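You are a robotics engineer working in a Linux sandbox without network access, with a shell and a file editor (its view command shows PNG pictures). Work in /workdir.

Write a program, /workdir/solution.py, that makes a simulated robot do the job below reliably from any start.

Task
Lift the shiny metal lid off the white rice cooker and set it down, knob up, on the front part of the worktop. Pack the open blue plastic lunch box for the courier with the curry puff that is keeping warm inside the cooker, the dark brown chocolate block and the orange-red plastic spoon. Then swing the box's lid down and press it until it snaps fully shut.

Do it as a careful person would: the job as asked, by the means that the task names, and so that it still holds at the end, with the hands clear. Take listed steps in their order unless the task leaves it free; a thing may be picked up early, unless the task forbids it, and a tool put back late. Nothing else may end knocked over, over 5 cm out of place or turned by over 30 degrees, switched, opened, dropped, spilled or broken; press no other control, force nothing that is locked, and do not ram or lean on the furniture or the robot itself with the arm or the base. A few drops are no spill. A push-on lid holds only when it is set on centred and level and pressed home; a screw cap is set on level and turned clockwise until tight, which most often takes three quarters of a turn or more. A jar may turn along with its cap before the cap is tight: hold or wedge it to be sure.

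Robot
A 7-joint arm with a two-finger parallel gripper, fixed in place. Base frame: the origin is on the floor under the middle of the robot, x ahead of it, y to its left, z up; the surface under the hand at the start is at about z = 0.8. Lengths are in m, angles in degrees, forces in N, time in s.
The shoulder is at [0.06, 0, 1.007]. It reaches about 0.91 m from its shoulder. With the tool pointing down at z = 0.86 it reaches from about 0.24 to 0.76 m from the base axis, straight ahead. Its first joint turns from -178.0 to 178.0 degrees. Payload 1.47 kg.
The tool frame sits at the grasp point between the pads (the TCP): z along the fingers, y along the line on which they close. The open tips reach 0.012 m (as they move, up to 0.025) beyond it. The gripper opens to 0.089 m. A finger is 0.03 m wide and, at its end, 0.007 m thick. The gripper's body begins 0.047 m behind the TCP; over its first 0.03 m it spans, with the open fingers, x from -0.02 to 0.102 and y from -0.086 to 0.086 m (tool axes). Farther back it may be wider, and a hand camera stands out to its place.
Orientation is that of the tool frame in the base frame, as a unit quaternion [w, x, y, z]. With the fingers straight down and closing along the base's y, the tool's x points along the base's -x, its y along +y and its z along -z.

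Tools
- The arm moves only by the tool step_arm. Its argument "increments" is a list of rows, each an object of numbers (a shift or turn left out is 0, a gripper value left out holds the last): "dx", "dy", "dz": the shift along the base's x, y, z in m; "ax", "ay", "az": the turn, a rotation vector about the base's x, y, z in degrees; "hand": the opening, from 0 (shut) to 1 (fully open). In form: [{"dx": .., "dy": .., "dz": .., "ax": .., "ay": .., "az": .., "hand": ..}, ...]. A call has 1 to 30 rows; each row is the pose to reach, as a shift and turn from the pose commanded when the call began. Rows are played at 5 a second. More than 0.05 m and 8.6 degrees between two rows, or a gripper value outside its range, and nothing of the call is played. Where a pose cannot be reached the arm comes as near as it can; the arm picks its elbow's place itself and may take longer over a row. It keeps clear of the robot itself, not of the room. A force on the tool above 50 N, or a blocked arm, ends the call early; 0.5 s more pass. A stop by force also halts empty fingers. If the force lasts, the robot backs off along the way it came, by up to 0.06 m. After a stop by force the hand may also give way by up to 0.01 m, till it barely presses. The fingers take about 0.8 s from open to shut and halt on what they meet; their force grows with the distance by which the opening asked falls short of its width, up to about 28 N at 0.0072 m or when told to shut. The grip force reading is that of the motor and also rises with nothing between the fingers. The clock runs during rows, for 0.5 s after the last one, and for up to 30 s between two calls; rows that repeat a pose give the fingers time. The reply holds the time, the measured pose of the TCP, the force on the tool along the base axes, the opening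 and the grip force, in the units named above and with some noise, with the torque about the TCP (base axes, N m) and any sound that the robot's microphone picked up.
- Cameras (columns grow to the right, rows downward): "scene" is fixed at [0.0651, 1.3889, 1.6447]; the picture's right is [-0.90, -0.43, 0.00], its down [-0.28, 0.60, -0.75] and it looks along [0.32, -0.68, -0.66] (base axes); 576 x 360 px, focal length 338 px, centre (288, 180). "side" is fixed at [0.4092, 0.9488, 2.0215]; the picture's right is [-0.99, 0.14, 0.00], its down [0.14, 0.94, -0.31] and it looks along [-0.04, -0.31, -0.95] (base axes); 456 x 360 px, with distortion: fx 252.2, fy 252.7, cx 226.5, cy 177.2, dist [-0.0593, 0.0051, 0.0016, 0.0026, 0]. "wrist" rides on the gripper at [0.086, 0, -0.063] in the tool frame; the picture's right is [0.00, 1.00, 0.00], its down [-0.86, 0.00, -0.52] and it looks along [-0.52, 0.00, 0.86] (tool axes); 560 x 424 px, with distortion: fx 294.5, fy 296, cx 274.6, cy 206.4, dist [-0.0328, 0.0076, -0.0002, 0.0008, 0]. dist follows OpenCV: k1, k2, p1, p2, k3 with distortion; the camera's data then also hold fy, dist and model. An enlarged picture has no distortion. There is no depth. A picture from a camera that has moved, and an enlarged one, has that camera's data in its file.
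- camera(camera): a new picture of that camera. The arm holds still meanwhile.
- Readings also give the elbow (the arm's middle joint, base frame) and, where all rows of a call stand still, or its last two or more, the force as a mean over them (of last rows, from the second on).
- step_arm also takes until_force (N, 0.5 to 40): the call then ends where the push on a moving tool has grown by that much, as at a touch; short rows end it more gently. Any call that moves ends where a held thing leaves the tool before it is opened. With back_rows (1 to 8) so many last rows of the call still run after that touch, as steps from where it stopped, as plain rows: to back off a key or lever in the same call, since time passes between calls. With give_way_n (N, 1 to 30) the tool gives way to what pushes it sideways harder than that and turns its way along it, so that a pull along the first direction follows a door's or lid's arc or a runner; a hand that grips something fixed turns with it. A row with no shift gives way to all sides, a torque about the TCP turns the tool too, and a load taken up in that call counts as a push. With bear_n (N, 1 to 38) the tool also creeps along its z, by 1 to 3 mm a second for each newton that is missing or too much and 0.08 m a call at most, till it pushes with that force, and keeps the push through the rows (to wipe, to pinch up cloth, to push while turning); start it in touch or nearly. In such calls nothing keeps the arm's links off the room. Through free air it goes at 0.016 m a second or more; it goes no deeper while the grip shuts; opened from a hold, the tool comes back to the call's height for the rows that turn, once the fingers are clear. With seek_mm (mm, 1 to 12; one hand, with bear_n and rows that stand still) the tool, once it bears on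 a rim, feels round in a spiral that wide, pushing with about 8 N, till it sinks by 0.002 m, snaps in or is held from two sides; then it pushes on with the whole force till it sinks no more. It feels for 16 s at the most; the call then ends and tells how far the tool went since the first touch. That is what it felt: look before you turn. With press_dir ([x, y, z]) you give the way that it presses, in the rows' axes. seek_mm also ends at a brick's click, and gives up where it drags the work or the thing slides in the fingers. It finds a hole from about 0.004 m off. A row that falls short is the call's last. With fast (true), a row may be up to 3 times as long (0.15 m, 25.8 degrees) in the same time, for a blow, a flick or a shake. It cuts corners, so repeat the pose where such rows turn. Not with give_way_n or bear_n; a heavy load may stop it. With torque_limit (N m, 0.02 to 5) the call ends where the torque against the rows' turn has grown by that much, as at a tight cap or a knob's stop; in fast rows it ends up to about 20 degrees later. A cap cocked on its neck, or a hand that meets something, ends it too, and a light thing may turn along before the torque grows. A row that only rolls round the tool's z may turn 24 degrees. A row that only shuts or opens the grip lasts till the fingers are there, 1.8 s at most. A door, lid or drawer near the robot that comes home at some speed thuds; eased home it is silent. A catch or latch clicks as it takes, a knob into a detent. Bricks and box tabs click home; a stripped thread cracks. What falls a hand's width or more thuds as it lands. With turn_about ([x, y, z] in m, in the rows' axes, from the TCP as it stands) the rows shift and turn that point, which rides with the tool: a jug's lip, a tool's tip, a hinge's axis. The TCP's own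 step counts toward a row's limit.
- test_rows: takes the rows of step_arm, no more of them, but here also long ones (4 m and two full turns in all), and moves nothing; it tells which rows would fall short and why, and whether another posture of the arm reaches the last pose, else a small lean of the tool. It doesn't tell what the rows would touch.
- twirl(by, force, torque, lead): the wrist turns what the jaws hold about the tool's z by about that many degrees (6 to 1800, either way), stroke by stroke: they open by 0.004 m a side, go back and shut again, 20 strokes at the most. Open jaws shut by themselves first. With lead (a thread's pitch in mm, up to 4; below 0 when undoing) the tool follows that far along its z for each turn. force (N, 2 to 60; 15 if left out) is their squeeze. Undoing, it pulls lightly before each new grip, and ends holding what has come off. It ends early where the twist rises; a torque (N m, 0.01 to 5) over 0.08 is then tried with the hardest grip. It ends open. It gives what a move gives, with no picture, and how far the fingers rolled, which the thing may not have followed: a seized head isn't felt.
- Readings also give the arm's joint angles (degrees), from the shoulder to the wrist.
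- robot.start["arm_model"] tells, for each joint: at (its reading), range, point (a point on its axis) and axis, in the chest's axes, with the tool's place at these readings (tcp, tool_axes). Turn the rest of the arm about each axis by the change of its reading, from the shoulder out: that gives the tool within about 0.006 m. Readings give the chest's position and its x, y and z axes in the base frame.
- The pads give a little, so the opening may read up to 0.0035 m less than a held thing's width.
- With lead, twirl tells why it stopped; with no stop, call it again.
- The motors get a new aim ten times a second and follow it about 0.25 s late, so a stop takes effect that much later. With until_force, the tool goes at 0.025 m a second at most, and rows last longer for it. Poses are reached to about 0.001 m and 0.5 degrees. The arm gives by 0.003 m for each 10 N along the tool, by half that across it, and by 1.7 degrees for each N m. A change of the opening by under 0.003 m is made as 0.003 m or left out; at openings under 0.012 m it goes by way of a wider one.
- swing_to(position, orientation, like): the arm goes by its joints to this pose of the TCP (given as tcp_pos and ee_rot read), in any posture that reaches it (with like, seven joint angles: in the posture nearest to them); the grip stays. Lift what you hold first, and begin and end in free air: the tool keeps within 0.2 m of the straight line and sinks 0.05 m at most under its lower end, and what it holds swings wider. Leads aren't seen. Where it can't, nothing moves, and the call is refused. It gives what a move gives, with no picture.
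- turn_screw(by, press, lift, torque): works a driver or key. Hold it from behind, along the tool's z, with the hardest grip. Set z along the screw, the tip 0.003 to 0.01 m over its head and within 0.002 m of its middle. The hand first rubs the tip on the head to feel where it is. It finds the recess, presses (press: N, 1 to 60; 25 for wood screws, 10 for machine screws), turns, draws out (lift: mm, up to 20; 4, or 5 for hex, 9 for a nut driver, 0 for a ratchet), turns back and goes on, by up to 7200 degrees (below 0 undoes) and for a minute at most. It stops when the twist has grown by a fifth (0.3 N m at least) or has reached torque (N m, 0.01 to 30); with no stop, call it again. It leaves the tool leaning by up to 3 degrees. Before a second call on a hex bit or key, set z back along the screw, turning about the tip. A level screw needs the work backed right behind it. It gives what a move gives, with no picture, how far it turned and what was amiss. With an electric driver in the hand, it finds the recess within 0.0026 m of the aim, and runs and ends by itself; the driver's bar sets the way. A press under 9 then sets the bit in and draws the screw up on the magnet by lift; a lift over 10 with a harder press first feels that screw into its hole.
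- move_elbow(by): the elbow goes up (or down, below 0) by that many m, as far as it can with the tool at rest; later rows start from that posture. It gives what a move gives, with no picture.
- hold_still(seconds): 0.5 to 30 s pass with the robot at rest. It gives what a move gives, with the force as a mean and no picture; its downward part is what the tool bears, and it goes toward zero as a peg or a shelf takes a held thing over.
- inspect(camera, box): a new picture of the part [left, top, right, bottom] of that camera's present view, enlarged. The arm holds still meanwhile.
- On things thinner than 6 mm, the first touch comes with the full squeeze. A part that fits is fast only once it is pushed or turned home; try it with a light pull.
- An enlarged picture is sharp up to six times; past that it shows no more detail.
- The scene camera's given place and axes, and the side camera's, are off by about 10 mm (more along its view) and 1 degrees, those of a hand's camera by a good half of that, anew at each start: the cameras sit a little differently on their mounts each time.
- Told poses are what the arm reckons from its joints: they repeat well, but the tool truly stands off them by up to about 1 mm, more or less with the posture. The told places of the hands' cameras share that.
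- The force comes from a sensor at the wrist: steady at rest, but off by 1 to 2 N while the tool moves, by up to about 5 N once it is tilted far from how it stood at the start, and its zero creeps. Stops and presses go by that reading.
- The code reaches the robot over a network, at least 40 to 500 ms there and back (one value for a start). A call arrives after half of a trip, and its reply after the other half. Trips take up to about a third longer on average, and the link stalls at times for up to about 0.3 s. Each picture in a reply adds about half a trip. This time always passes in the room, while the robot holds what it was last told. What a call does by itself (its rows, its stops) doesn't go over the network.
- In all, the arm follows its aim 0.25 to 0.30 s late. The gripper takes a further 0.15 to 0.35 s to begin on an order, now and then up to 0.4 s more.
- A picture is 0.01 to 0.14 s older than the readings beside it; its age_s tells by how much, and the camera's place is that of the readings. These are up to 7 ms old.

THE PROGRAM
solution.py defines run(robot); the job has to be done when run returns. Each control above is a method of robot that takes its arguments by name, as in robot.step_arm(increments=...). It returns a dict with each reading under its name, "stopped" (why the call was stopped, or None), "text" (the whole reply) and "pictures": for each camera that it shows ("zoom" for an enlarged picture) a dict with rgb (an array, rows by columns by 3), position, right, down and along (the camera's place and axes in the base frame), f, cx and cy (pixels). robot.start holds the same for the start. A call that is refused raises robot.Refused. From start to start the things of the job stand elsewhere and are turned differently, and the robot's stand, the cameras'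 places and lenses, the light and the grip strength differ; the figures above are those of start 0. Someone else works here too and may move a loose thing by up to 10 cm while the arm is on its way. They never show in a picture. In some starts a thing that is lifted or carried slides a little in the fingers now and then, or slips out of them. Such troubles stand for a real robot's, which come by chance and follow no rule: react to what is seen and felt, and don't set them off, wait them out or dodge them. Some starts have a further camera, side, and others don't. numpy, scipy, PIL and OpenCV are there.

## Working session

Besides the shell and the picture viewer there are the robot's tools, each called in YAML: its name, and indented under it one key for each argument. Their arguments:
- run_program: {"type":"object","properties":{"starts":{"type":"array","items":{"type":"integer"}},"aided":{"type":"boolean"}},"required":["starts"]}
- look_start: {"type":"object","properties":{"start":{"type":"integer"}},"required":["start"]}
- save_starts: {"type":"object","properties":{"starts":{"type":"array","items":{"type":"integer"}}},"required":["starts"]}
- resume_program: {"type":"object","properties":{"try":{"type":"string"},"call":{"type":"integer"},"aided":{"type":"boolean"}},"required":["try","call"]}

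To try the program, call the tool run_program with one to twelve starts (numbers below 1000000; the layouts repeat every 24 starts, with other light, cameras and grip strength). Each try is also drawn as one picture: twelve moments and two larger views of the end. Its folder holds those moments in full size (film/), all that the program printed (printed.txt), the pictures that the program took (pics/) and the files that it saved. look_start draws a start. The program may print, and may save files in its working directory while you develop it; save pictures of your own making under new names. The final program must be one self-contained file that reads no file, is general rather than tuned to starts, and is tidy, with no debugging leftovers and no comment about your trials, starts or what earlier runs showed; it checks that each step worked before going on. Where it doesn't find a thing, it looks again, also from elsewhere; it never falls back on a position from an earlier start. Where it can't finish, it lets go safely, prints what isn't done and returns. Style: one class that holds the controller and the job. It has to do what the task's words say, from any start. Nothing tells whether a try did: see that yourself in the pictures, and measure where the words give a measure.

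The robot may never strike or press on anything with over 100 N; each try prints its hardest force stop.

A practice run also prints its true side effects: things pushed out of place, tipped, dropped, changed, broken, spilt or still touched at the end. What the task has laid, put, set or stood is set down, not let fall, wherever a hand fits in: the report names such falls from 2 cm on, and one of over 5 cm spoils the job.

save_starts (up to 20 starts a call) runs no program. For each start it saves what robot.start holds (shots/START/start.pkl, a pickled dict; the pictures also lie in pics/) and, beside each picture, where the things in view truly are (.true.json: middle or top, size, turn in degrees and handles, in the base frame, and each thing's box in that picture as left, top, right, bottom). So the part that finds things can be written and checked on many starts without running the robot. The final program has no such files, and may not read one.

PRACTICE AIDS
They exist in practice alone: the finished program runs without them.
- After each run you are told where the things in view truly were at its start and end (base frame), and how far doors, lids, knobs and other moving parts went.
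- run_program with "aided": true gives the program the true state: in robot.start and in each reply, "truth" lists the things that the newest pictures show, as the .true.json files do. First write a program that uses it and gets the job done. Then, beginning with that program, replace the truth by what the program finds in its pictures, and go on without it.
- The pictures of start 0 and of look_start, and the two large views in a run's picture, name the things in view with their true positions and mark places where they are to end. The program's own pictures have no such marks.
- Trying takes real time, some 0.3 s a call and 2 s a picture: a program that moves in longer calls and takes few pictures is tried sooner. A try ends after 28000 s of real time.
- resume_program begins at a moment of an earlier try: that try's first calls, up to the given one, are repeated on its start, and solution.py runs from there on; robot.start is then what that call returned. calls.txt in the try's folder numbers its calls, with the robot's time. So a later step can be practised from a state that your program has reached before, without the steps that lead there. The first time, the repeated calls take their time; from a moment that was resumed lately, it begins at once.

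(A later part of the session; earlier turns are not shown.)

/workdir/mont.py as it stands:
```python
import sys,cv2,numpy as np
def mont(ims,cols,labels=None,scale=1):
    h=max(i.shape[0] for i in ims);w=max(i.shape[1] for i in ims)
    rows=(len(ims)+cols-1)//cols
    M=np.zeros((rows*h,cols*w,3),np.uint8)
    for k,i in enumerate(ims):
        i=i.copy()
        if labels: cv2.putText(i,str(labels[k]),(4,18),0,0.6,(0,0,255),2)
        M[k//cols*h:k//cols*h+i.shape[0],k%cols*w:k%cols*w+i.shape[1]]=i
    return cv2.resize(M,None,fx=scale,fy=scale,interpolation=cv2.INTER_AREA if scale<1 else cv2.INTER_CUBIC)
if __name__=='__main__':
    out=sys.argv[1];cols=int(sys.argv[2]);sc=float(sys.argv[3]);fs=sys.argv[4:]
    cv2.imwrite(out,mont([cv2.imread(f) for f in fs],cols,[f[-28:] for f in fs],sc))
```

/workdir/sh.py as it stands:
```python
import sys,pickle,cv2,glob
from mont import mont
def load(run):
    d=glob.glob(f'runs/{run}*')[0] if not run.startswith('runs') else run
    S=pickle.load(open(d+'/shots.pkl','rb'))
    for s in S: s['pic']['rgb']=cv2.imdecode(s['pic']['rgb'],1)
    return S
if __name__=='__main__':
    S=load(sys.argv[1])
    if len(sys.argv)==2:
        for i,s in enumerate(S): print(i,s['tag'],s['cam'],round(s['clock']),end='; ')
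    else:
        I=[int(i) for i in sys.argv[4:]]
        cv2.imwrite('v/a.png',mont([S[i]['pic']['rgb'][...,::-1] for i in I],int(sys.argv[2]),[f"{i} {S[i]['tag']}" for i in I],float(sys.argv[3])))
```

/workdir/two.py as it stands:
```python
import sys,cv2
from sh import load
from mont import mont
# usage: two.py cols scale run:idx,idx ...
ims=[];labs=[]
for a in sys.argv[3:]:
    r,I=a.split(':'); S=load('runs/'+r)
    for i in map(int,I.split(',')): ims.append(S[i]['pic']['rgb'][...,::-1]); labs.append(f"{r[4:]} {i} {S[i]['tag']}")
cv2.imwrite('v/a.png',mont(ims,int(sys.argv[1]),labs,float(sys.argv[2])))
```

run_program:
  starts: [106,111,118,96,97,98,99,100,101,102,103,107]

```text
start 106: the program ran to its end; ended at 287 s after 123 calls; force stops 0; side effects: none; picture: runs/025_start106/film.png
truly, at the start (base frame, m): rice cooker lid middle [0.74, 0.245, 0.982], turned -135.0 degrees; worktop top [0.45, 0.58, 0.8], turned 180.0 degrees; lunch box top [0.402, 0.173, 0.804], turned -122.0 degrees; chocolate block middle [0.402, 0.392, 0.81], turned 76.0 degrees; soup spoon middle [0.351, 0.621, 0.803], turned 54.0 degrees; lunch box lid middle [0.497, 0.114, 0.91], turned to 105.0 degrees (shut 0.0, open 105.0)
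truly, at the end (base frame, m): rice cooker lid middle [0.511, 0.524, 0.828], turned -60.0 degrees; worktop top [0.45, 0.58, 0.8], turned 180.0 degrees; lunch box top [0.404, 0.174, 0.804], turned -122.0 degrees; chocolate block middle [0.36, 0.143, 0.814], turned -9.0 degrees; soup spoon middle [0.427, 0.16, 0.807], turned 55.0 degrees; lunch box lid middle [0.402, 0.175, 0.867], turned to -0.0 degrees (shut 0.0, open 105.0); lunch box middle [0.404, 0.174, 0.821], turned -122.0 degrees; mixer whisk middle [0.597, 0.0, 1.078], turned to -0.0 degrees (shut 0.0, open 360.0); cook lever middle [0.648, 0.337, 0.871], turned to -0.0 degrees (shut 0.0, open 16.0); rice cooker pot middle [0.74, 0.245, 0.899], turned -135.0 degrees; rice cooker middle [0.737, 0.248, 0.875], turned -135.0 degrees
truly, parts that move: lunch box lid turns from 0 (shut) to 105 (open) degrees: 105 at the start, -0 to 105 on the way, -0 at the end; mixer whisk turns from 0 (shut) to 360 (open) degrees: -0 at the start, -0 to -0 on the way, -0 at the end; water temperature dial turns from 0 (shut) to 240 (open) degrees: 0 at the start, 0 to 0 on the way, 0 at the end; dispenser tap turns from 0 (shut) to 60 (open) degrees: 0 at the start, 0 to 0 on the way, 0 at the end; mixer head turns from 0 (shut) to 52 (open) degrees: 52 at the start, 52 to 52 on the way, 52 at the end; cook lever turns from 0 (shut) to 16 (open) degrees: -0 at the start, -0 to -0 on the way, -0 at the end; cutlery unit top drawer slides from 0 (shut) to 380 (open) mm: 0 at the start, 0 to 0 on the way, 0 at the end; pot cupboard right door turns from 0 (shut) to 92 (open) degrees: 0 at the start, 0 to 0 on the way, 0 at the end
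The lunch box is packed and shut.
kn=12 li=9 grcu=13 pacu=0 grch=0 pach=0 grsp=0 pasp=1 sw=0 cpu 32 t 286

start 111: the program ran to its end; ended at 275 s after 117 calls; force stops 0; side effects: none; picture: runs/025_start111/film.png
truly, at the start (base frame, m): rice cooker lid middle [0.69, 0.295, 0.982], turned -135.0 degrees; worktop top [0.4, 0.63, 0.8], turned 180.0 degrees; lunch box top [0.3, 0.306, 0.804], turned -109.0 degrees; chocolate block middle [0.474, 0.411, 0.81], turned 140.0 degrees; soup spoon middle [0.379, 0.699, 0.803], turned -50.0 degrees; lunch box lid middle [0.406, 0.269, 0.91], turned to 105.0 degrees (shut 0.0, open 105.0); lunch box middle [0.3, 0.306, 0.821], turned -109.0 degrees
truly, at the end (base frame, m): rice cooker lid middle [0.35, 0.53, 0.828], turned -99.0 degrees; worktop top [0.4, 0.63, 0.8], turned 180.0 degrees; lunch box top [0.302, 0.308, 0.804], turned -110.0 degrees; chocolate block middle [0.265, 0.269, 0.814], turned -117.0 degrees; soup spoon middle [0.318, 0.285, 0.807], turned -117.0 degrees; lunch box lid middle [0.3, 0.309, 0.867], turned to -0.0 degrees (shut 0.0, open 105.0); lunch box middle [0.302, 0.308, 0.821], turned -110.0 degrees; cook lever middle [0.598, 0.387, 0.871], turned to -0.0 degrees (shut 0.0, open 16.0); mixer whisk middle [0.547, 0.05, 1.078], turned to -0.0 degrees (shut 0.0, open 360.0)
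truly, parts that move: lunch box lid turns from 0 (shut) to 105 (open) degrees: 105 at the start, -0 to 105 on the way, -0 at the end; mixer whisk turns from 0 (shut) to 360 (open) degrees: -0 at the start, -0 to -0 on the way, -0 at the end; water temperature dial turns from 0 (shut) to 240 (open) degrees: 0 at the start, 0 to 0 on the way, 0 at the end; dispenser tap turns from 0 (shut) to 60 (open) degrees: 0 at the start, 0 to 0 on the way, 0 at the end; mixer head turns from 0 (shut) to 52 (open) degrees: 52 at the start, 52 to 52 on the way, 52 at the end; cook lever turns from 0 (shut) to 16 (open) degrees: -0 at the start, -0 to -0 on the way, -0 at the end; pot cupboard right door turns from 0 (shut) to 92 (open) degrees: 0 at the start, 0 to 0 on the way, 0 at the end; cutlery unit top drawer slides from 0 (shut) to 380 (open) mm: 0 at the start, 0 to 0 on the way, 0 at the end
The lunch box is packed and shut.
kn=27 li=22 grcu=18 pacu=1 grch=0 pach=0 grsp=37 pasp=11 sw=0 cpu 35 t 275

start 118: the program ran to its end; ended at 266 s after 123 calls; force stops 0; side effects: none; picture: runs/025_start118/film.png
truly, at the start (base frame, m): rice cooker lid middle [0.69, 0.295, 0.982], turned -135.0 degrees; worktop top [0.4, 0.63, 0.8], turned 180.0 degrees; lunch box top [0.352, 0.248, 0.804], turned 115.0 degrees; chocolate block middle [0.26, 0.435, 0.81], turned 36.0 degrees; soup spoon middle [0.305, 0.71, 0.803], turned -76.0 degrees; lunch box lid middle [0.25, 0.201, 0.91], turned to 105.0 degrees (shut 0.0, open 105.0); mixer whisk middle [0.547, 0.05, 1.078], turned to -0.0 degrees (shut 0.0, open 360.0); water temperature dial middle [0.355, -0.19, 1.165], turned to 0.0 degrees (shut 0.0, open 240.0); dispenser tap middle [0.402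, -0.19, 1.231], turned to 0.0 degrees (shut 0.0, open 60.0); lunch box middle [0.352, 0.248, 0.821], turned 115.0 degrees; mixer head middle [0.729, 0.05, 1.142], turned to 52.0 degrees (shut 0.0, open 52.0)
truly, at the end (base frame, m): rice cooker lid middle [0.458, 0.519, 0.828], turned -109.0 degrees; worktop top [0.4, 0.63, 0.8], turned 180.0 degrees; lunch box top [0.352, 0.248, 0.804], turned 115.0 degrees; chocolate block middle [0.39, 0.21, 0.814], turned 75.0 degrees; soup spoon middle [0.325, 0.236, 0.807], turned 115.0 degrees; lunch box lid middle [0.355, 0.249, 0.867], turned to -0.0 degrees (shut 0.0, open 105.0); lunch box middle [0.352, 0.248, 0.821], turned 115.0 degrees; mixer whisk middle [0.547, 0.05, 1.078], turned to -0.0 degrees (shut 0.0, open 360.0); cook lever middle [0.598, 0.387, 0.871], turned to -0.0 degrees (shut 0.0, open 16.0); rice cooker pot middle [0.69, 0.295, 0.899], turned -135.0 degrees; rice cooker middle [0.687, 0.298, 0.875], turned -135.0 degrees; rice cooker cord middle [0.686, 0.178, 0.812]; canister lid middle [0.735, 0.49, 1.045], turned 180.0 degrees; mixer head middle [0.729, 0.05, 1.142], turned to 52.0 degrees (shut 0.0, open 52.0); stand mixer middle [0.65, 0.05, 0.924], turned -90.0 degrees; green canister middle [0.735, 0.49, 0.92], turned 180.0 degrees
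truly, parts that move: lunch box lid turns from 0 (shut) to 105 (open) degrees: 105 at the start, -0 to 105 on the way, -0 at the end; mixer whisk turns from 0 (shut) to 360 (open) degrees: -0 at the start, -0 to -0 on the way, -0 at the end; water temperature dial turns from 0 (shut) to 240 (open) degrees: 0 at the start, 0 to 0 on the way, 0 at the end; dispenser tap turns from 0 (shut) to 60 (open) degrees: 0 at the start, 0 to 0 on the way, 0 at the end; mixer head turns from 0 (shut) to 52 (open) degrees: 52 at the start, 52 to 52 on the way, 52 at the end; cook lever turns from 0 (shut) to 16 (open) degrees: -0 at the start, -0 to -0 on the way, -0 at the end; pot cupboard right door turns from 0 (shut) to 92 (open) degrees: 0 at the start, 0 to 0 on the way, 0 at the end; pot cupboard left door turns from 0 (shut) to 92 (open) degrees: 0 at the start, 0 to 0 on the way, 0 at the end
The lunch box is packed and shut.
kn=9 li=4 grcu=13 pacu=0 grch=0 pach=0 grsp=1 pasp=0 sw=0 cpu 32 t 266

start 96: the program ran to its end; ended at 271 s after 124 calls; force stops 0; side effects: none; picture: runs/025_start96/film.png
truly, at the start (base frame, m): rice cooker lid middle [0.69, 0.295, 0.982], turned -135.0 degrees; worktop top [0.4, 0.63, 0.8], turned 180.0 degrees; lunch box top [0.315, 0.314, 0.804], turned -126.0 degrees; chocolate block middle [0.273, 0.489, 0.81], turned -83.0 degrees; soup spoon middle [0.311, 0.701, 0.803], turned -48.0 degrees; lunch box lid middle [0.405, 0.248, 0.91], turned to 105.0 degrees (shut 0.0, open 105.0)
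truly, at the end (base frame, m): rice cooker lid middle [0.463, 0.56, 0.828], turned -16.0 degrees; worktop top [0.4, 0.63, 0.8], turned 180.0 degrees; lunch box top [0.317, 0.317, 0.804], turned -126.0 degrees; chocolate block middle [0.33, 0.369, 0.814], turned -180.0 degrees; soup spoon middle [0.339, 0.298, 0.807], turned 52.0 degrees; lunch box lid middle [0.315, 0.318, 0.867], turned to -0.0 degrees (shut 0.0, open 105.0); lunch box middle [0.317, 0.317, 0.821], turned -126.0 degrees; cook lever middle [0.598, 0.387, 0.871], turned to -0.0 degrees (shut 0.0, open 16.0); mixer whisk middle [0.547, 0.05, 1.078], turned to -0.0 degrees (shut 0.0, open 360.0); rice cooker pot middle [0.69, 0.295, 0.899], turned -135.0 degrees
truly, parts that move: lunch box lid turns from 0 (shut) to 105 (open) degrees: 105 at the start, -0 to 105 on the way, -0 at the end; mixer whisk turns from 0 (shut) to 360 (open) degrees: -0 at the start, -0 to -0 on the way, -0 at the end; water temperature dial turns from 0 (shut) to 240 (open) degrees: 0 at the start, 0 to 0 on the way, 0 at the end; dispenser tap turns from 0 (shut) to 60 (open) degrees: 0 at the start, 0 to 0 on the way, 0 at the end; mixer head turns from 0 (shut) to 52 (open) degrees: 52 at the start, 52 to 52 on the way, 52 at the end; cook lever turns from 0 (shut) to 16 (open) degrees: -0 at the start, -0 to -0 on the way, -0 at the end; pot cupboard right door turns from 0 (shut) to 92 (open) degrees: 0 at the start, 0 to 0 on the way, 0 at the end; cutlery unit top drawer slides from 0 (shut) to 380 (open) mm: 0 at the start, 0 to 0 on the way, 0 at the end
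The lunch box is packed and shut.
kn=14 li=9 grcu=18 pacu=1 grch=0 pach=0 grsp=7 pasp=2 sw=0 cpu 35 t 271

start 97: the program ran to its end; ended at 295 s after 125 calls; force stops 0; side effects: none; picture: runs/025_start97/film.png
truly, at the start (base frame, m): rice cooker lid middle [0.668, 0.378, 0.982], turned -90.0 degrees; worktop top [0.226, 0.41, 0.8], turned -135.0 degrees; lunch box top [0.491, 0.027, 0.804], turned -172.0 degrees; chocolate block middle [0.264, 0.286, 0.81], turned -31.0 degrees; soup spoon middle [0.182, 0.409, 0.803], turned 118.0 degrees; lunch box lid middle [0.506, -0.084, 0.91], turned to 105.0 degrees (shut 0.0, open 105.0); canister lid middle [0.562, 0.548, 1.045], turned -135.0 degrees; mango middle [0.349, 0.599, 0.888], turned -115.0 degrees; cook lever middle [0.538, 0.378, 0.871], turned to -0.0 degrees (shut 0.0, open 16.0); mango middle [0.385, 0.575, 0.837], turned -150.0 degrees; mango middle [0.289, 0.612, 0.842], turned -47.0 degrees; sea salt jar middle [0.604, 0.64, 1.117], turned -70.0 degrees; paprika jar middle [0.566, 0.679, 1.102], turned -80.0 degrees; white pepper jar middle [0.53, 0.714, 1.117], turned -72.0 degrees; cinnamon jar middle [0.643, 0.601, 1.115], turned -77.0 degrees; green canister middle [0.562, 0.548, 0.92], turned -135.0 degrees
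truly, at the end (base frame, m): rice cooker lid middle [0.045, 0.616, 0.828], turned -76.0 degrees; worktop top [0.226, 0.41, 0.8], turned -135.0 degrees; lunch box top [0.494, 0.027, 0.804], turned -173.0 degrees; chocolate block middle [0.441, 0.041, 0.814], turned 58.0 degrees; soup spoon middle [0.496, 0.001, 0.807], turned 4.0 degrees; lunch box lid middle [0.494, 0.03, 0.867], turned to -0.0 degrees (shut 0.0, open 105.0); lunch box middle [0.494, 0.027, 0.821], turned -173.0 degrees; mixer whisk middle [0.74, 0.104, 1.078], turned to -0.0 degrees (shut 0.0, open 360.0); cook lever middle [0.538, 0.378, 0.871], turned to -0.0 degrees (shut 0.0, open 16.0); rice cooker pot middle [0.668, 0.378, 0.899], turned -90.0 degrees; rice cooker middle [0.664, 0.378, 0.875], turned -90.0 degrees; rice cooker cord middle [0.748, 0.294, 0.812]; water temperature dial middle [0.774, -0.201, 1.165], turned to 0.0 degrees (shut 0.0, open 240.0); mixer head middle [0.869, 0.233, 1.142], turned to 52.0 degrees (shut 0.0, open 52.0); stand mixer middle [0.813, 0.177, 0.924], turned -45.0 degrees; dispenser tap middle [0.807, -0.168, 1.231], turned to 0.0 degrees (shut 0.0, open 60.0)
truly, parts that move: lunch box lid turns from 0 (shut) to 105 (open) degrees: 105 at the start, -0 to 105 on the way, -0 at the end; cook lever turns from 0 (shut) to 16 (open) degrees: -0 at the start, -0 to -0 on the way, -0 at the end; mixer whisk turns from 0 (shut) to 360 (open) degrees: -0 at the start, -0 to -0 on the way, -0 at the end; mixer head turns from 0 (shut) to 52 (open) degrees: 52 at the start, 52 to 52 on the way, 52 at the end; water temperature dial turns from 0 (shut) to 240 (open) degrees: 0 at the start, 0 to 0 on the way, 0 at the end; pot cupboard right door turns from 0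 (shut) to 92 (open) degrees: 0 at the start, 0 to 0 on the way, 0 at the end; pot cupboard left door turns from 0 (shut) to 92 (open) degrees: 0 at the start, 0 to 0 on the way, 0 at the end; dispenser tap turns from 0 (shut) to 60 (open) degrees: 0 at the start, 0 to 0 on the way, 0 at the end
The lunch box is packed and shut.
kn=12 li=9 grcu=11 pacu=0 grch=0 pach=0 grsp=0 pasp=2 sw=0 cpu 29 t 295

start 98: the program ran to its end; ended at 251 s after 115 calls; force stops 0; side effects: none; picture: runs/025_start98/film.png
truly, at the start (base frame, m): rice cooker lid middle [0.69, 0.295, 0.982], turned -135.0 degrees; worktop top [0.4, 0.63, 0.8], turned 180.0 degrees; lunch box top [0.328, 0.328, 0.804], turned -96.0 degrees; chocolate block middle [0.496, 0.509, 0.81], turned 113.0 degrees; soup spoon middle [0.314, 0.553, 0.803], turned 43.0 degrees; lunch box lid middle [0.439, 0.315, 0.91], turned to 105.0 degrees (shut 0.0, open 105.0); mixer whisk middle [0.547, 0.05, 1.078], turned to -0.0 degrees (shut 0.0, open 360.0); water temperature dial middle [0.355, -0.19, 1.165], turned to 0.0 degrees (shut 0.0, open 240.0); dispenser tap middle [0.402, -0.19, 1.231], turned to 0.0 degrees (shut 0.0, open 60.0); mixer head middle [0.729, 0.05, 1.142], turned to 52.0 degrees (shut 0.0, open 52.0); lunch box middle [0.328, 0.328, 0.821], turned -96.0 degrees; stand mixer middle [0.65, 0.05, 0.924], turned -90.0 degrees
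truly, at the end (base frame, m): rice cooker lid middle [0.4, 0.72, 0.828], turned -75.0 degrees; worktop top [0.4, 0.63, 0.8], turned 180.0 degrees; lunch box top [0.33, 0.329, 0.804], turned -97.0 degrees; chocolate block middle [0.301, 0.281, 0.814], turned -164.0 degrees; soup spoon middle [0.356, 0.325, 0.807], turned 82.0 degrees; lunch box lid middle [0.328, 0.33, 0.867], turned to -0.0 degrees (shut 0.0, open 105.0); lunch box middle [0.33, 0.329, 0.821], turned -97.0 degrees; cook lever middle [0.598, 0.387, 0.871], turned to -0.0 degrees (shut 0.0, open 16.0); mixer whisk middle [0.547, 0.05, 1.078], turned to -0.0 degrees (shut 0.0, open 360.0); rice cooker pot middle [0.69, 0.295, 0.899], turned -135.0 degrees
truly, parts that move: lunch box lid turns from 0 (shut) to 105 (open) degrees: 105 at the start, -0 to 105 on the way, -0 at the end; mixer whisk turns from 0 (shut) to 360 (open) degrees: -0 at the start, -0 to -0 on the way, -0 at the end; water temperature dial turns from 0 (shut) to 240 (open) degrees: 0 at the start, 0 to 0 on the way, 0 at the end; dispenser tap turns from 0 (shut) to 60 (open) degrees: 0 at the start, 0 to 0 on the way, 0 at the end; mixer head turns from 0 (shut) to 52 (open) degrees: 52 at the start, 52 to 52 on the way, 52 at the end; cook lever turns from 0 (shut) to 16 (open) degrees: -0 at the start, -0 to -0 on the way, -0 at the end; pot cupboard right door turns from 0 (shut) to 92 (open) degrees: 0 at the start, 0 to 0 on the way, 0 at the end; cutlery unit top drawer slides from 0 (shut) to 380 (open) mm: 0 at the start, 0 to 0 on the way, 0 at the end
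The lunch box is packed and shut.
kn=12 li=7 grcu=12 pacu=0 grch=0 pach=0 grsp=0 pasp=0 sw=0 cpu 32 t 250

start 99: the program ran to its end; ended at 276 s after 126 calls; force stops 0; side effects: none; picture: runs/025_start99/film.png
truly, at the start (base frame, m): rice cooker lid middle [0.661, -0.315, 0.982], turned 180.0 degrees; worktop top [0.693, 0.127, 0.8], turned 135.0 degrees; lunch box top [0.305, -0.206, 0.804], turned -74.0 degrees; chocolate block middle [0.655, 0.228, 0.81], turned -141.0 degrees; soup spoon middle [0.453, -0.083, 0.803], turned 172.0 degrees; lunch box lid middle [0.412, -0.175, 0.91], turned to 105.0 degrees (shut 0.0, open 105.0); mixer whisk middle [0.387, -0.387, 1.078], turned to -0.0 degrees (shut 0.0, open 360.0); mixer head middle [0.516, -0.516, 1.142], turned to 52.0 degrees (shut 0.0, open 52.0); cook lever middle [0.661, -0.185, 0.871], turned to -0.0 degrees (shut 0.0, open 16.0); lunch box middle [0.305, -0.206, 0.821], turned -74.0 degrees; rice cooker pot middle [0.661, -0.315, 0.899], turned 180.0 degrees; almond drop bottle middle [0.694, -0.486, 1.16], turned -170.0 degrees; garlic powder jar middle [0.73, -0.443, 1.097], turned -162.0 degrees; rice cooker middle [0.661, -0.31, 0.875], turned 180.0 degrees; coriander seed jar middle [0.767, -0.407, 1.122], turned -158.0 degrees; baking soda jar middle [0.694, -0.486, 1.085], turned -170.0 degrees
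truly, at the end (base frame, m): rice cooker lid middle [0.664, 0.026, 0.828], turned -151.0 degrees; worktop top [0.693, 0.127, 0.8], turned 135.0 degrees; lunch box top [0.307, -0.206, 0.804], turned -74.0 degrees; chocolate block middle [0.271, -0.164, 0.814], turned 45.0 degrees; soup spoon middle [0.331, -0.198, 0.807], turned -73.0 degrees; lunch box lid middle [0.304, -0.207, 0.867], turned to -0.0 degrees (shut 0.0, open 105.0); mixer whisk middle [0.387, -0.387, 1.078], turned to -0.0 degrees (shut 0.0, open 360.0); lunch box middle [0.307, -0.206, 0.821], turned -74.0 degrees; water temperature dial middle [0.081, -0.421, 1.165], turned to 0.0 degrees (shut 0.0, open 240.0); dispenser tap middle [0.114, -0.454, 1.231], turned to 0.0 degrees (shut 0.0, open 60.0); mixer head middle [0.516, -0.516, 1.142], turned to 52.0 degrees (shut 0.0, open 52.0); stand mixer middle [0.46, -0.46, 0.924], turned -135.0 degrees; rice cooker cord middle [0.576, -0.394, 0.812]; cook lever middle [0.661, -0.185, 0.871], turned to -0.0 degrees (shut 0.0, open 16.0); rice cooker pot middle [0.661, -0.315, 0.899], turned 180.0 degrees
truly, parts that move: lunch box lid turns from 0 (shut) to 105 (open) degrees: 105 at the start, -0 to 105 on the way, -0 at the end; mixer whisk turns from 0 (shut) to 360 (open) degrees: -0 at the start, -0 to -0 on the way, -0 at the end; mixer head turns from 0 (shut) to 52 (open) degrees: 52 at the start, 52 to 52 on the way, 52 at the end; cook lever turns from 0 (shut) to 16 (open) degrees: -0 at the start, -0 to -0 on the way, -0 at the end; dispenser tap turns from 0 (shut) to 60 (open) degrees: 0 at the start, 0 to 0 on the way, 0 at the end; water temperature dial turns from 0 (shut) to 240 (open) degrees: 0 at the start, 0 to 0 on the way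, 0 at the end; cutlery unit top drawer slides from 0 (shut) to 380 (open) mm: 0 at the start, 0 to 0 on the way, 0 at the end; pot cupboard left door turns from 0 (shut) to 92 (open) degrees: 0 at the start, 0 to 0 on the way, 0 at the end
The lunch box is packed and shut.
kn=1 li=1 grcu=11 pacu=0 grch=0 pach=0 grsp=0 pasp=0 sw=0 cpu 30 t 276

start 100: the program ran to its end; ended at 351 s after 136 calls; force stops 0; side effects: curry puff broken; picture: runs/025_start100/film.png
truly, at the start (base frame, m): rice cooker lid middle [0.69, 0.245, 0.982], turned -135.0 degrees; worktop top [0.4, 0.58, 0.8], turned 180.0 degrees; lunch box top [0.369, 0.251, 0.804], turned 158.0 degrees; chocolate block middle [0.56, 0.466, 0.81], turned -108.0 degrees; soup spoon middle [0.282, 0.578, 0.803], turned 61.0 degrees; lunch box lid middle [0.328, 0.147, 0.91], turned to 105.0 degrees (shut 0.0, open 105.0); mixer whisk middle [0.547, 0.0, 1.078], turned to -0.0 degrees (shut 0.0, open 360.0); lunch box middle [0.369, 0.251, 0.821], turned 158.0 degrees
truly, at the end (base frame, m): rice cooker lid middle [0.419, 0.709, 0.828], turned -73.0 degrees; worktop top [0.4, 0.58, 0.8], turned 180.0 degrees; lunch box top [0.369, 0.251, 0.804], turned 159.0 degrees; chocolate block middle [0.422, 0.252, 0.814], turned 169.0 degrees; soup spoon middle [0.359, 0.227, 0.807], turned 159.0 degrees; lunch box lid middle [0.37, 0.254, 0.867], turned to -0.0 degrees (shut 0.0, open 105.0); lunch box middle [0.369, 0.251, 0.821], turned 159.0 degrees; cook lever middle [0.598, 0.337, 0.871], turned to -0.0 degrees (shut 0.0, open 16.0); mixer whisk middle [0.547, 0.0, 1.078], turned to -0.0 degrees (shut 0.0, open 360.0); rice cooker pot middle [0.69, 0.245, 0.899],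 turned -135.0 degrees; rice cooker middle [0.687, 0.248, 0.875], turned -135.0 degrees; canister lid middle [0.735, 0.44, 1.045], turned 180.0 degrees; green canister middle [0.735, 0.44, 0.92], turned 180.0 degrees; rice cooker cord middle [0.686, 0.128, 0.812]; mango middle [0.632, 0.584, 0.837], turned 165.0 degrees; mango middle [0.623, 0.626, 0.888], turned -160.0 degrees
truly, parts that move: lunch box lid turns from 0 (shut) to 105 (open) degrees: 105 at the start, -0 to 105 on the way, -0 at the end; mixer whisk turns from 0 (shut) to 360 (open) degrees: -0 at the start, -0 to -0 on the way, -0 at the end; water temperature dial turns from 0 (shut) to 240 (open) degrees: 0 at the start, 0 to 0 on the way, 0 at the end; mixer head turns from 0 (shut) to 52 (open) degrees: 52 at the start, 52 to 52 on the way, 52 at the end; cook lever turns from 0 (shut) to 16 (open) degrees: -0 at the start, -0 to -0 on the way, -0 at the end; pot cupboard right door turns from 0 (shut) to 92 (open) degrees: 0 at the start, 0 to 0 on the way, 0 at the end; pot cupboard left door turns from 0 (shut) to 92 (open) degrees: 0 at the start, 0 to 0 on the way, 0 at the end; cutlery unit top drawer slides from 0 (shut) to 380 (open) mm: 0 at the start, 0 to 0 on the way, 0 at the end
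pack: lost the curry puff
The lunch box is packed and shut.
kn=14 li=9 grcu=16 pacu=0 grch=0 pach=0 grsp=0 pasp=0 sw=0 cpu 36 t 351

start 101: the program ran to its end; ended at 260 s after 118 calls; force stops 0; side effects: none; picture: runs/025_start101/film.png
truly, at the start (base frame, m): rice cooker lid middle [0.74, 0.245, 0.982], turned -135.0 degrees; worktop top [0.45, 0.58, 0.8], turned 180.0 degrees; lunch box top [0.367, 0.22, 0.804], turned -134.0 degrees; chocolate block middle [0.359, 0.402, 0.81], turned 62.0 degrees; soup spoon middle [0.361, 0.548, 0.803], turned -179.0 degrees; lunch box lid middle [0.447, 0.142, 0.91], turned to 105.0 degrees (shut 0.0, open 105.0); lunch box middle [0.367, 0.22, 0.821], turned -134.0 degrees
truly, at the end (base frame, m): rice cooker lid middle [0.4, 0.721, 0.828], turned -70.0 degrees; worktop top [0.45, 0.58, 0.8], turned 180.0 degrees; lunch box top [0.369, 0.221, 0.804], turned -134.0 degrees; chocolate block middle [0.387, 0.273, 0.814], turned 169.0 degrees; soup spoon middle [0.387, 0.208, 0.807], turned -125.0 degrees; lunch box lid middle [0.368, 0.223, 0.867], turned to -0.0 degrees (shut 0.0, open 105.0); lunch box middle [0.369, 0.221, 0.821], turned -134.0 degrees; mixer whisk middle [0.597, 0.0, 1.078], turned to -0.0 degrees (shut 0.0, open 360.0); cook lever middle [0.648, 0.337, 0.871], turned to -0.0 degrees (shut 0.0, open 16.0); rice cooker pot middle [0.74, 0.245, 0.899], turned -135.0 degrees; rice cooker middle [0.737, 0.248, 0.875], turned -135.0 degrees
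truly, parts that move: lunch box lid turns from 0 (shut) to 105 (open) degrees: 105 at the start, -0 to 105 on the way, -0 at the end; mixer whisk turns from 0 (shut) to 360 (open) degrees: -0 at the start, -0 to -0 on the way, -0 at the end; water temperature dial turns from 0 (shut) to 240 (open) degrees: 0 at the start, 0 to 0 on the way, 0 at the end; dispenser tap turns from 0 (shut) to 60 (open) degrees: 0 at the start, 0 to 0 on the way, 0 at the end; mixer head turns from 0 (shut) to 52 (open) degrees: 52 at the start, 52 to 52 on the way, 52 at the end; cook lever turns from 0 (shut) to 16 (open) degrees: -0 at the start, -0 to -0 on the way, -0 at the end; pot cupboard left door turns from 0 (shut) to 92 (open) degrees: 0 at the start, 0 to 0 on the way, 0 at the end; pot cupboard right door turns from 0 (shut) to 92 (open) degrees: 0 at the start, 0 to 0 on the way, 0 at the end
The lunch box is packed and shut.
kn=10 li=7 grcu=12 pacu=3 grch=0 pach=0 grsp=0 pasp=4 sw=0 cpu 31 t 260

start 102: the program ran to its end; ended at 500 s after 319 calls; force stops 0; side effects: none; picture: runs/025_start102/film.png
truly, at the start (base frame, m): rice cooker lid middle [0.69, -0.155, 0.982], turned -135.0 degrees; worktop top [0.4, 0.18, 0.8], turned 180.0 degrees; lunch box top [0.368, -0.279, 0.804], turned -71.0 degrees; chocolate block middle [0.368, 0.083, 0.81], turned -78.0 degrees; soup spoon middle [0.342, 0.207, 0.803], turned 159.0 degrees; lunch box lid middle [0.474, -0.243, 0.91], turned to 105.0 degrees (shut 0.0, open 105.0); canister lid middle [0.735, 0.04, 1.045], turned 180.0 degrees
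truly, at the end (base frame, m): rice cooker lid middle [0.667, -0.155, 0.988], turned -133.0 degrees; worktop top [0.4, 0.18, 0.8], turned 180.0 degrees; lunch box top [0.368, -0.279, 0.804], turned -71.0 degrees; chocolate block middle [0.368, 0.083, 0.81], turned -78.0 degrees; soup spoon middle [0.342, 0.207, 0.803], turned 159.0 degrees; lunch box lid middle [0.474, -0.243, 0.91], turned to 105.0 degrees (shut 0.0, open 105.0); coriander seed jar middle [0.83, -0.145, 1.122], turned -113.0 degrees; cumin jar middle [0.83, -0.09, 1.11], turned -118.0 degrees; garlic powder jar middle [0.83, -0.197, 1.097], turned -117.0 degrees; oregano jar middle [0.83, -0.035, 1.105], turned -113.0 degrees; canister lid middle [0.735, 0.04, 1.045], turned 180.0 degrees; mixer head middle [0.729, -0.4, 1.142], turned to 52.0 degrees (shut 0.0, open 52.0); cinnamon jar middle [0.83, 0.02, 1.115], turned -122.0 degrees; baking soda jar middle [0.835, -0.253, 1.085], turned -125.0 degrees; mixer whisk middle [0.547, -0.4, 1.078], turned to -0.0 degrees (shut 0.0, open 360.0); sea salt jar middle [0.83, 0.075, 1.117], turned -115.0 degrees
truly, parts that move: lunch box lid turns from 0 (shut) to 105 (open) degrees: 105 at the start, 105 to 105 on the way, 105 at the end; mixer whisk turns from 0 (shut) to 360 (open) degrees: -0 at the start, -0 to -0 on the way, -0 at the end; cook lever turns from 0 (shut) to 16 (open) degrees: -0 at the start, -0 to -0 on the way, -0 at the end; mixer head turns from 0 (shut) to 52 (open) degrees: 52 at the start, 52 to 52 on the way, 52 at the end
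move_lid: stopped in row 4: the held thing left the tool; the commanded pose is now the measured one
move_lid: could not line up on the lid
move_lid: could not line up on the lid
move_lid: could not line up on the lid
move_lid: could not line up on the lid
move_lid: could not line up on the lid
move_lid: could not line up on the lid
move_lid: could not line up on the lid
Giving up: could not line up on the lid
Not done: set the cooker's lid down, pack the curry puff, pack the chocolate, pack the spoon, shut the box
kn=6 kn=6 kn=6 kn=6 kn=6 kn=6 kn=6 kn=6 kn=6 kn=6 kn=6 kn=6 kn=6 kn=6 kn=6 kn=6 kn=6 kn=6 kn=6 kn=6 kn=6 kn=6 kn=6 kn=6 kn=6 kn=6 kn=6 kn=6 kn=6 kn=6 kn=6 kn=6 kn=6 kn=6 kn=6 kn=6 cpu 108 t 500

start 103: the program ran to its end; ended at 265 s after 123 calls; force stops 0; side effects: none; picture: runs/025_start103/film.png
truly, at the start (base frame, m): rice cooker lid middle [0.74, 0.245, 0.982], turned -135.0 degrees; worktop top [0.45, 0.58, 0.8], turned 180.0 degrees; lunch box top [0.388, 0.178, 0.804], turned -84.0 degrees; chocolate block middle [0.467, 0.386, 0.81], turned -13.0 degrees; soup spoon middle [0.369, 0.615, 0.803], turned -76.0 degrees; lunch box lid middle [0.499, 0.189, 0.91], turned to 105.0 degrees (shut 0.0, open 105.0); mixer whisk middle [0.597, 0.0, 1.078], turned to -0.0 degrees (shut 0.0, open 360.0); water temperature dial middle [0.405, -0.24, 1.165], turned to 0.0 degrees (shut 0.0, open 240.0); dispenser tap middle [0.452, -0.24, 1.231], turned to 0.0 degrees (shut 0.0, open 60.0); lunch box middle [0.388, 0.178, 0.821], turned -84.0 degrees
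truly, at the end (base frame, m): rice cooker lid middle [0.509, 0.515, 0.828], turned -131.0 degrees; worktop top [0.45, 0.58, 0.8], turned 180.0 degrees; lunch box top [0.39, 0.179, 0.804], turned -84.0 degrees; chocolate block middle [0.364, 0.226, 0.814], turned -55.0 degrees; soup spoon middle [0.418, 0.181, 0.807], turned -84.0 degrees; lunch box lid middle [0.387, 0.179, 0.867], turned to -0.0 degrees (shut 0.0, open 105.0); lunch box middle [0.39, 0.179, 0.821], turned -84.0 degrees; mixer whisk middle [0.597, 0.0, 1.078], turned to -0.0 degrees (shut 0.0, open 360.0); cook lever middle [0.648, 0.337, 0.871], turned to -0.0 degrees (shut 0.0, open 16.0); water temperature dial middle [0.405, -0.24, 1.165], turned to 0.0 degrees (shut 0.0, open 240.0); rice cooker pot middle [0.74, 0.245, 0.899], turned -135.0 degrees; rice cooker middle [0.737, 0.248, 0.875], turned -135.0 degrees
truly, parts that move: lunch box lid turns from 0 (shut) to 105 (open) degrees: 105 at the start, -0 to 105 on the way, -0 at the end; mixer whisk turns from 0 (shut) to 360 (open) degrees: -0 at the start, -0 to -0 on the way, -0 at the end; water temperature dial turns from 0 (shut) to 240 (open) degrees: 0 at the start, 0 to 0 on the way, 0 at the end; dispenser tap turns from 0 (shut) to 60 (open) degrees: 0 at the start, 0 to 0 on the way, 0 at the end; mixer head turns from 0 (shut) to 52 (open) degrees: 52 at the start, 52 to 52 on the way, 52 at the end; cook lever turns from 0 (shut) to 16 (open) degrees: -0 at the start, -0 to -0 on the way, -0 at the end; cutlery unit top drawer slides from 0 (shut) to 380 (open) mm: 0 at the start, 0 to 0 on the way, 0 at the end; pot cupboard right door turns from 0 (shut) to 92 (open) degrees: 0 at the start, 0 to 0 on the way, 0 at the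 end
The lunch box is packed and shut.
kn=22 li=19 grcu=11 pacu=0 grch=0 pach=0 grsp=0 pasp=0 sw=0 cpu 34 t 265

start 107: the program ran to its end; ended at 282 s after 126 calls; force stops 0; side effects: none; picture: runs/025_start107/film.png
truly, at the start (base frame, m): rice cooker lid middle [0.69, 0.295, 0.982], turned -135.0 degrees; worktop top [0.4, 0.63, 0.8], turned 180.0 degrees; lunch box top [0.283, 0.117, 0.804], turned -84.0 degrees; chocolate block middle [0.436, 0.61, 0.81], turned 49.0 degrees; soup spoon middle [0.315, 0.628, 0.803], turned -121.0 degrees; lunch box lid middle [0.394, 0.128, 0.91], turned to 105.0 degrees (shut 0.0, open 105.0)
truly, at the end (base frame, m): rice cooker lid middle [0.407, 0.416, 0.828], turned -110.0 degrees; worktop top [0.4, 0.63, 0.8], turned 180.0 degrees; lunch box top [0.285, 0.118, 0.804], turned -85.0 degrees; chocolate block middle [0.268, 0.065, 0.814], turned -110.0 degrees; soup spoon middle [0.312, 0.12, 0.807], turned 96.0 degrees; lunch box lid middle [0.283, 0.118, 0.867], turned to -0.0 degrees (shut 0.0, open 105.0); lunch box middle [0.285, 0.118, 0.821], turned -85.0 degrees; mixer whisk middle [0.547, 0.05, 1.078], turned to -0.0 degrees (shut 0.0, open 360.0); water temperature dial middle [0.355, -0.19, 1.165], turned to 0.0 degrees (shut 0.0, open 240.0); dispenser tap middle [0.402, -0.19, 1.231], turned to 0.0 degrees (shut 0.0, open 60.0)
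truly, parts that move: lunch box lid turns from 0 (shut) to 105 (open) degrees: 105 at the start, -0 to 105 on the way, -0 at the end; mixer whisk turns from 0 (shut) to 360 (open) degrees: -0 at the start, -0 to -0 on the way, -0 at the end; dispenser tap turns from 0 (shut) to 60 (open) degrees: 0 at the start, 0 to 0 on the way, 0 at the end; water temperature dial turns from 0 (shut) to 240 (open) degrees: 0 at the start, 0 to 0 on the way, 0 at the end; mixer head turns from 0 (shut) to 52 (open) degrees: 52 at the start, 52 to 52 on the way, 52 at the end; cook lever turns from 0 (shut) to 16 (open) degrees: -0 at the start, -0 to -0 on the way, -0 at the end; pot cupboard left door turns from 0 (shut) to 92 (open) degrees: 0 at the start, 0 to 0 on the way, 0 at the end; mixer speed dial turns from 0 (shut) to 120 (open) degrees: 0 at the start, 0 to 0 on the way, 0 at the end
The lunch box is packed and shut.
kn=8 li=3 grcu=17 grcu=44 pacu=0 grch=1 pach=0 grsp=0 pasp=0 sw=1 cpu 36 t 282
```

```bash
cd /workdir; grep -n -m1 -A26 "PLAN plan_knob" runs/025_start102/log.txt | cut -c1-170; echo; grep -n -B22 -A14 "RECOVER" runs/025_start100/log.txt | cut -c1-170
```

```text
26:PLAN plan_knob_grasp cost 5.9 [ 0.687 -0.155  1.01 ] r 0.65 yaw,lean [ -0.  -0. -20.] 1.4s
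27-  t29 [0.6507, -0.1453, 1.1126] F [0.1, -0.3, 0.1] w 0.0889 0.0 [-5, 10, -9, 87, 1, 63, -1] 
28-TRAVEL 0.4s None
29-  t30 [0.6507, -0.1454, 1.1126] F [0.1, -0.2, 0.2] w 0.0707 0.1 [-5, 10, -9, 87, 1, 63, -1] 
30-PIC 7 spot lid
31-SEEN lid [ 0.69  -0.155  0.954] 0 0 score 1.00 shown 1.00  d 1 0.2s
32-  t34 [0.6681, -0.15, 1.0629] F [0.4, 0.0, 0.3] w 0.0707 0.1 [-6, 13, -8, 91, 2, 55, -1] 
33-PIC 8 spot lid
34-SEEN lid [ 0.69  -0.155  0.954] 0 0 score 1.01 shown 1.00  d 0 0.2s
35-  t38 [0.688, -0.1548, 1.0105] F [0.3, -0.2, 0.0] w 0.0707 0.0 [-6, 18, -8, 92, 3, 48, -2] 
36-  t40 [0.6877, -0.154, 1.0107] F [0.3, -0.6, 0.5] w 0.0356 27.4 [-6, 18, -8, 92, 3, 48, -2] 
37-  t42 [0.687, -0.1543, 1.0406] F [0.2, -0.3, -1.2] w 0.0356 27.5 [-6, 17, -8, 88, 3, 53, -2] 
38-  t43 [0.6372, -0.1545, 1.0403] F [0.1, 0.2, 0.4] w 0.0 19.4 [-6, 8, -9, 102, 2, 49, -2] stopped in row 4: the held thing left the tool
39-RECOVER RuntimeError: stopped in row 4: the held thing left the tool; the commanded pose is now the measured one
40-  t44 [0.6374, -0.1545, 1.0402] F [0.1, 0.1, 0.3] w 0.0 22.9 [-6, 8, -9, 101, 2, 49, -2] 
41-  t46 [0.6374, -0.1545, 1.0402] F [0.2, 0.3, 0.3] w 0.0889 0.1 [-6, 8, -9, 101, 2, 49, -2] 
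42-PLAN plan_view cost 0.0 [ 0.579 -0.139  1.127] r 0.54 yaw,lean [  0.   0. -19.] 0.1s
43-  t49 [0.5784, -0.1381, 1.1274] F [0.4, 0.1, 0.0] w 0.0889 0.1 [-5, -3, -8, 101, 0, 63, 0] 
44-TRAVEL 0.3s None
45-PIC 9 spot lid
46-UNSEEN lid
47-PLAN plan_view cost 0.1 [ 0.57  -0.14   1.285] r 0.53 yaw,lean [  1.   1. -20.] 0.1s
48-  t52 [0.5696, -0.1407, 1.285] F [0.1, 0.0, 0.0] w 0.0889 0.0 [-7, 6, -10, 62, 2, 91, -1] 
49-  t53 [0.5694, -0.1397, 1.2856] F [0.0, 0.3, 0.5] w 0.0889 0.0 [-6, 5, -9, 63, 1, 90, -1] 
50-TRAVEL 0.2s None
51-PIC 10 spot lid
52-SEEN lid [ 0.667 -0.156  0.954] 0 0 score 0.70 shown 1.00 None 0.2s

69-SEEN curry puff [0.6893 0.2359 0.842 ] 180 0 score 0.92 shown 1.00  d 0 0.1s
70-  t108 [0.6768, 0.2376, 0.8721] F [-0.1, 0.1, 0.1] w 0.0581 0.0 [24, 38, -1, 79, -7, 57, 28] 
71-  t109 [0.6759, 0.2383, 0.8724] F [0.1, 0.1, 0.7] w 0.0426 1.4 [24, 38, -1, 79, -7, 57, 28] 
72-  t111 [0.6759, 0.2382, 0.8724] F [-0.1, 0.3, 0.6] w 0.0426 1.7 [24, 38, -1, 79, -7, 57, 28] 
73-  t113 [0.676, 0.2382, 0.8725] F [0.2, 0.0, 0.9] w 0.041 5.2 [24, 38, -1, 79, -7, 57, 28] 
74-  t114 [0.676, 0.2382, 0.8726] F [-0.4, 0.1, 0.6] w 0.0407 7.2 [24, 38, -1, 79, -7, 57, 28] 
75-  t116 [0.6761, 0.2383, 0.8716] F [0.0, -0.1, 0.1] w 0.046 0.0 [24, 38, -1, 79, -7, 57, 28] 
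76-  t118 [0.6762, 0.2382, 0.8721] F [-0.3, -0.3, 1.0] w 0.0391 22.9 [24, 38, -1, 79, -7, 57, 28] 
77-  t120 [0.6762, 0.2382, 0.8721] F [0.1, -0.3, -0.1] w 0.0395 0.1 [24, 38, -1, 79, -7, 57, 28] 
78-  t121 [0.6762, 0.2383, 0.8723] F [0.1, 0.0, 0.2] w 0.0376 7.1 [24, 38, -1, 79, -7, 57, 28] 
79-  t123 [0.6762, 0.2383, 0.8723] F [0.0, -0.1, 0.2] w 0.0376 7.0 [24, 38, -1, 79, -7, 57, 28] 
80-  t124 [0.6763, 0.2383, 0.8724] F [0.0, -0.2, 0.0] w 0.0414 0.1 [24, 38, -1, 79, -7, 57, 28] 
81-  t127 [0.6765, 0.2382, 0.8725] F [-0.4, -0.1, 2.0] w 0.038 5.0 [24, 38, -1, 78, -7, 57, 28] 
82-  t128 [0.6766, 0.2382, 0.8725] F [-0.3, 0.2, 2.1] w 0.038 4.8 [24, 38, -1, 78, -7, 57, 28] 
83-  t130 [0.6765, 0.2381, 0.8723] F [0.1, -0.2, -0.1] w 0.0426 0.1 [24, 38, -1, 79, -7, 57, 28] 
84-  t132 [0.6764, 0.2381, 0.8723] F [-0.2, -0.2, 0.6] w 0.0372 8.3 [24, 38, -1, 79, -7, 57, 28] 
85-  t133 [0.6764, 0.2381, 0.8723] F [0.0, -0.1, 0.5] w 0.0372 8.8 [24, 38, -1, 79, -7, 57, 28] 
86-  t135 [0.6764, 0.2381, 0.8723] F [0.1, -0.3, 0.1] w 0.0426 0.0 [24, 38, -1, 79, -7, 57, 28] 
87-  t138 [0.676, 0.2382, 0.8713] F [-0.2, 0.2, 0.1] w 0.038 3.0 [24, 38, -1, 79, -7, 57, 28] stopped in row 2: the held thing left the tool
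88-  t139 [0.6761, 0.2382, 0.8717] F [-0.2, -0.1, 0.3] w 0.0346 17.9 [24, 38, -1, 79, -7, 57, 28] 
89-  t140 [0.6742, 0.2389, 0.8832] F [-0.2, -0.1, -0.3] w 0.0361 1.4 [24, 37, -1, 78, -7, 58, 28] 
90-  t144 [0.6743, 0.2386, 0.8837] F [0.0, -0.2, 0.1] w 0.0312 0.1 [24, 37, -1, 78, -7, 58, 28] 
91:RECOVER RuntimeError: lost the curry puff
92-  t146 [0.6742, 0.2387, 0.8836] F [-0.3, 0.0, 0.0] w 0.0334 1.6 [24, 37, -1, 78, -7, 58, 28] 
93-  t147 [0.6725, 0.24, 0.8975] F [0.0, -0.1, -0.4] w 0.0334 1.2 [24, 36, -1, 78, -7, 60, 28] stopped in row 1: the held thing left the tool
94-PLAN plan_packing curry puff cost 0.0 [0.352 0.276 0.834] r 0.40 yaw,lean [111.   8.  -1.] 1.7s
95-  t151 [0.6601, 0.248, 0.99] F [0.2, -0.3, 0.1] w 0.0334 1.8 [25, 32, 0, 69, -7, 73, 27] 
96-  t156 [0.4955, 0.2861, 0.9563] F [0.0, -0.2, -0.1] w 0.0334 1.4 [19, 8, 13, 109, 0, 59, -46] 
97-  t160 [0.3519, 0.2765, 0.8905] F [0.2, 0.1, -0.1] w 0.0334 1.8 [21, -7, 18, 138, 14, 48, -125] 
98-TRAVEL 0.6s curry puff
99-PIC 13 check box
100-BOX ok
101-  t162 [0.3519, 0.2764, 0.8905] F [0.3, 0.3, -0.3] w 0.0334 1.0 [21, -7, 18, 138, 14, 48, -125] 
102-  t165 [0.3515, 0.2764, 0.8441] F [0.2, -0.1, -0.1] w 0.0334 1.9 [21, -1, 18, 141, 13, 40, -125] stopped in row 12: touch
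103-  t166 [0.3522, 0.2765, 0.8395] F [-0.1, -0.2, 0.1] w 0.0334 1.7 [21, -1, 18, 142, 13, 39, -125] stopped in row 3: touch
104-  t168 [0.3523, 0.2767, 0.8397] F [0.0, -0.4, 0.3] w 0.0437 0.0 [21, -1, 18, 141, 13, 39, -125] 
105-  t170 [0.3528, 0.2737, 0.94] F [0.4, -0.2, -0.1] w 0.0437 0.0 [21, -12, 17, 134, 14, 57, -124] 
```

```bash
cd /workdir && grep -E "SEEN|RECOVER" runs/025_start102/log.txt | head -24 | cut -c1-140; python3 two.py 3 0.9 025_start102:7,8,9,10,11,12
```

```text
SEEN lid [ 0.69  -0.156  0.954] 0 0 score 1.02 shown 1.00 None 0.2s
SEEN lid [ 0.69  -0.155  0.954] 0 0 score 1.00 shown 1.00  d 1 0.2s
SEEN lid [ 0.69  -0.155  0.954] 0 0 score 1.01 shown 1.00  d 0 0.2s
RECOVER RuntimeError: stopped in row 4: the held thing left the tool; the commanded pose is now the measured one
UNSEEN lid
SEEN lid [ 0.667 -0.156  0.954] 0 0 score 0.70 shown 1.00 None 0.2s
UNSEEN lid
UNSEEN lid
SEEN lid [ 0.668 -0.156  0.954] 0 0 score 0.78 shown 1.00  d 1 0.1s
UNSEEN lid
UNSEEN lid
SEEN lid [ 0.668 -0.156  0.954] 0 0 score 0.77 shown 1.00  d 0 0.1s
UNSEEN lid
UNSEEN lid
SEEN lid [ 0.668 -0.156  0.954] 0 0 score 0.75 shown 1.00  d 0 0.1s
UNSEEN lid
UNSEEN lid
SEEN lid [ 0.669 -0.156  0.954] 0 0 score 0.76 shown 1.00  d 1 0.1s
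UNSEEN lid
UNSEEN lid
SEEN lid [ 0.668 -0.156  0.954] 0 0 score 0.79 shown 1.00  d 1 0.1s
RECOVER RuntimeError: could not line up on the lid
UNSEEN lid
UNSEEN lid
```

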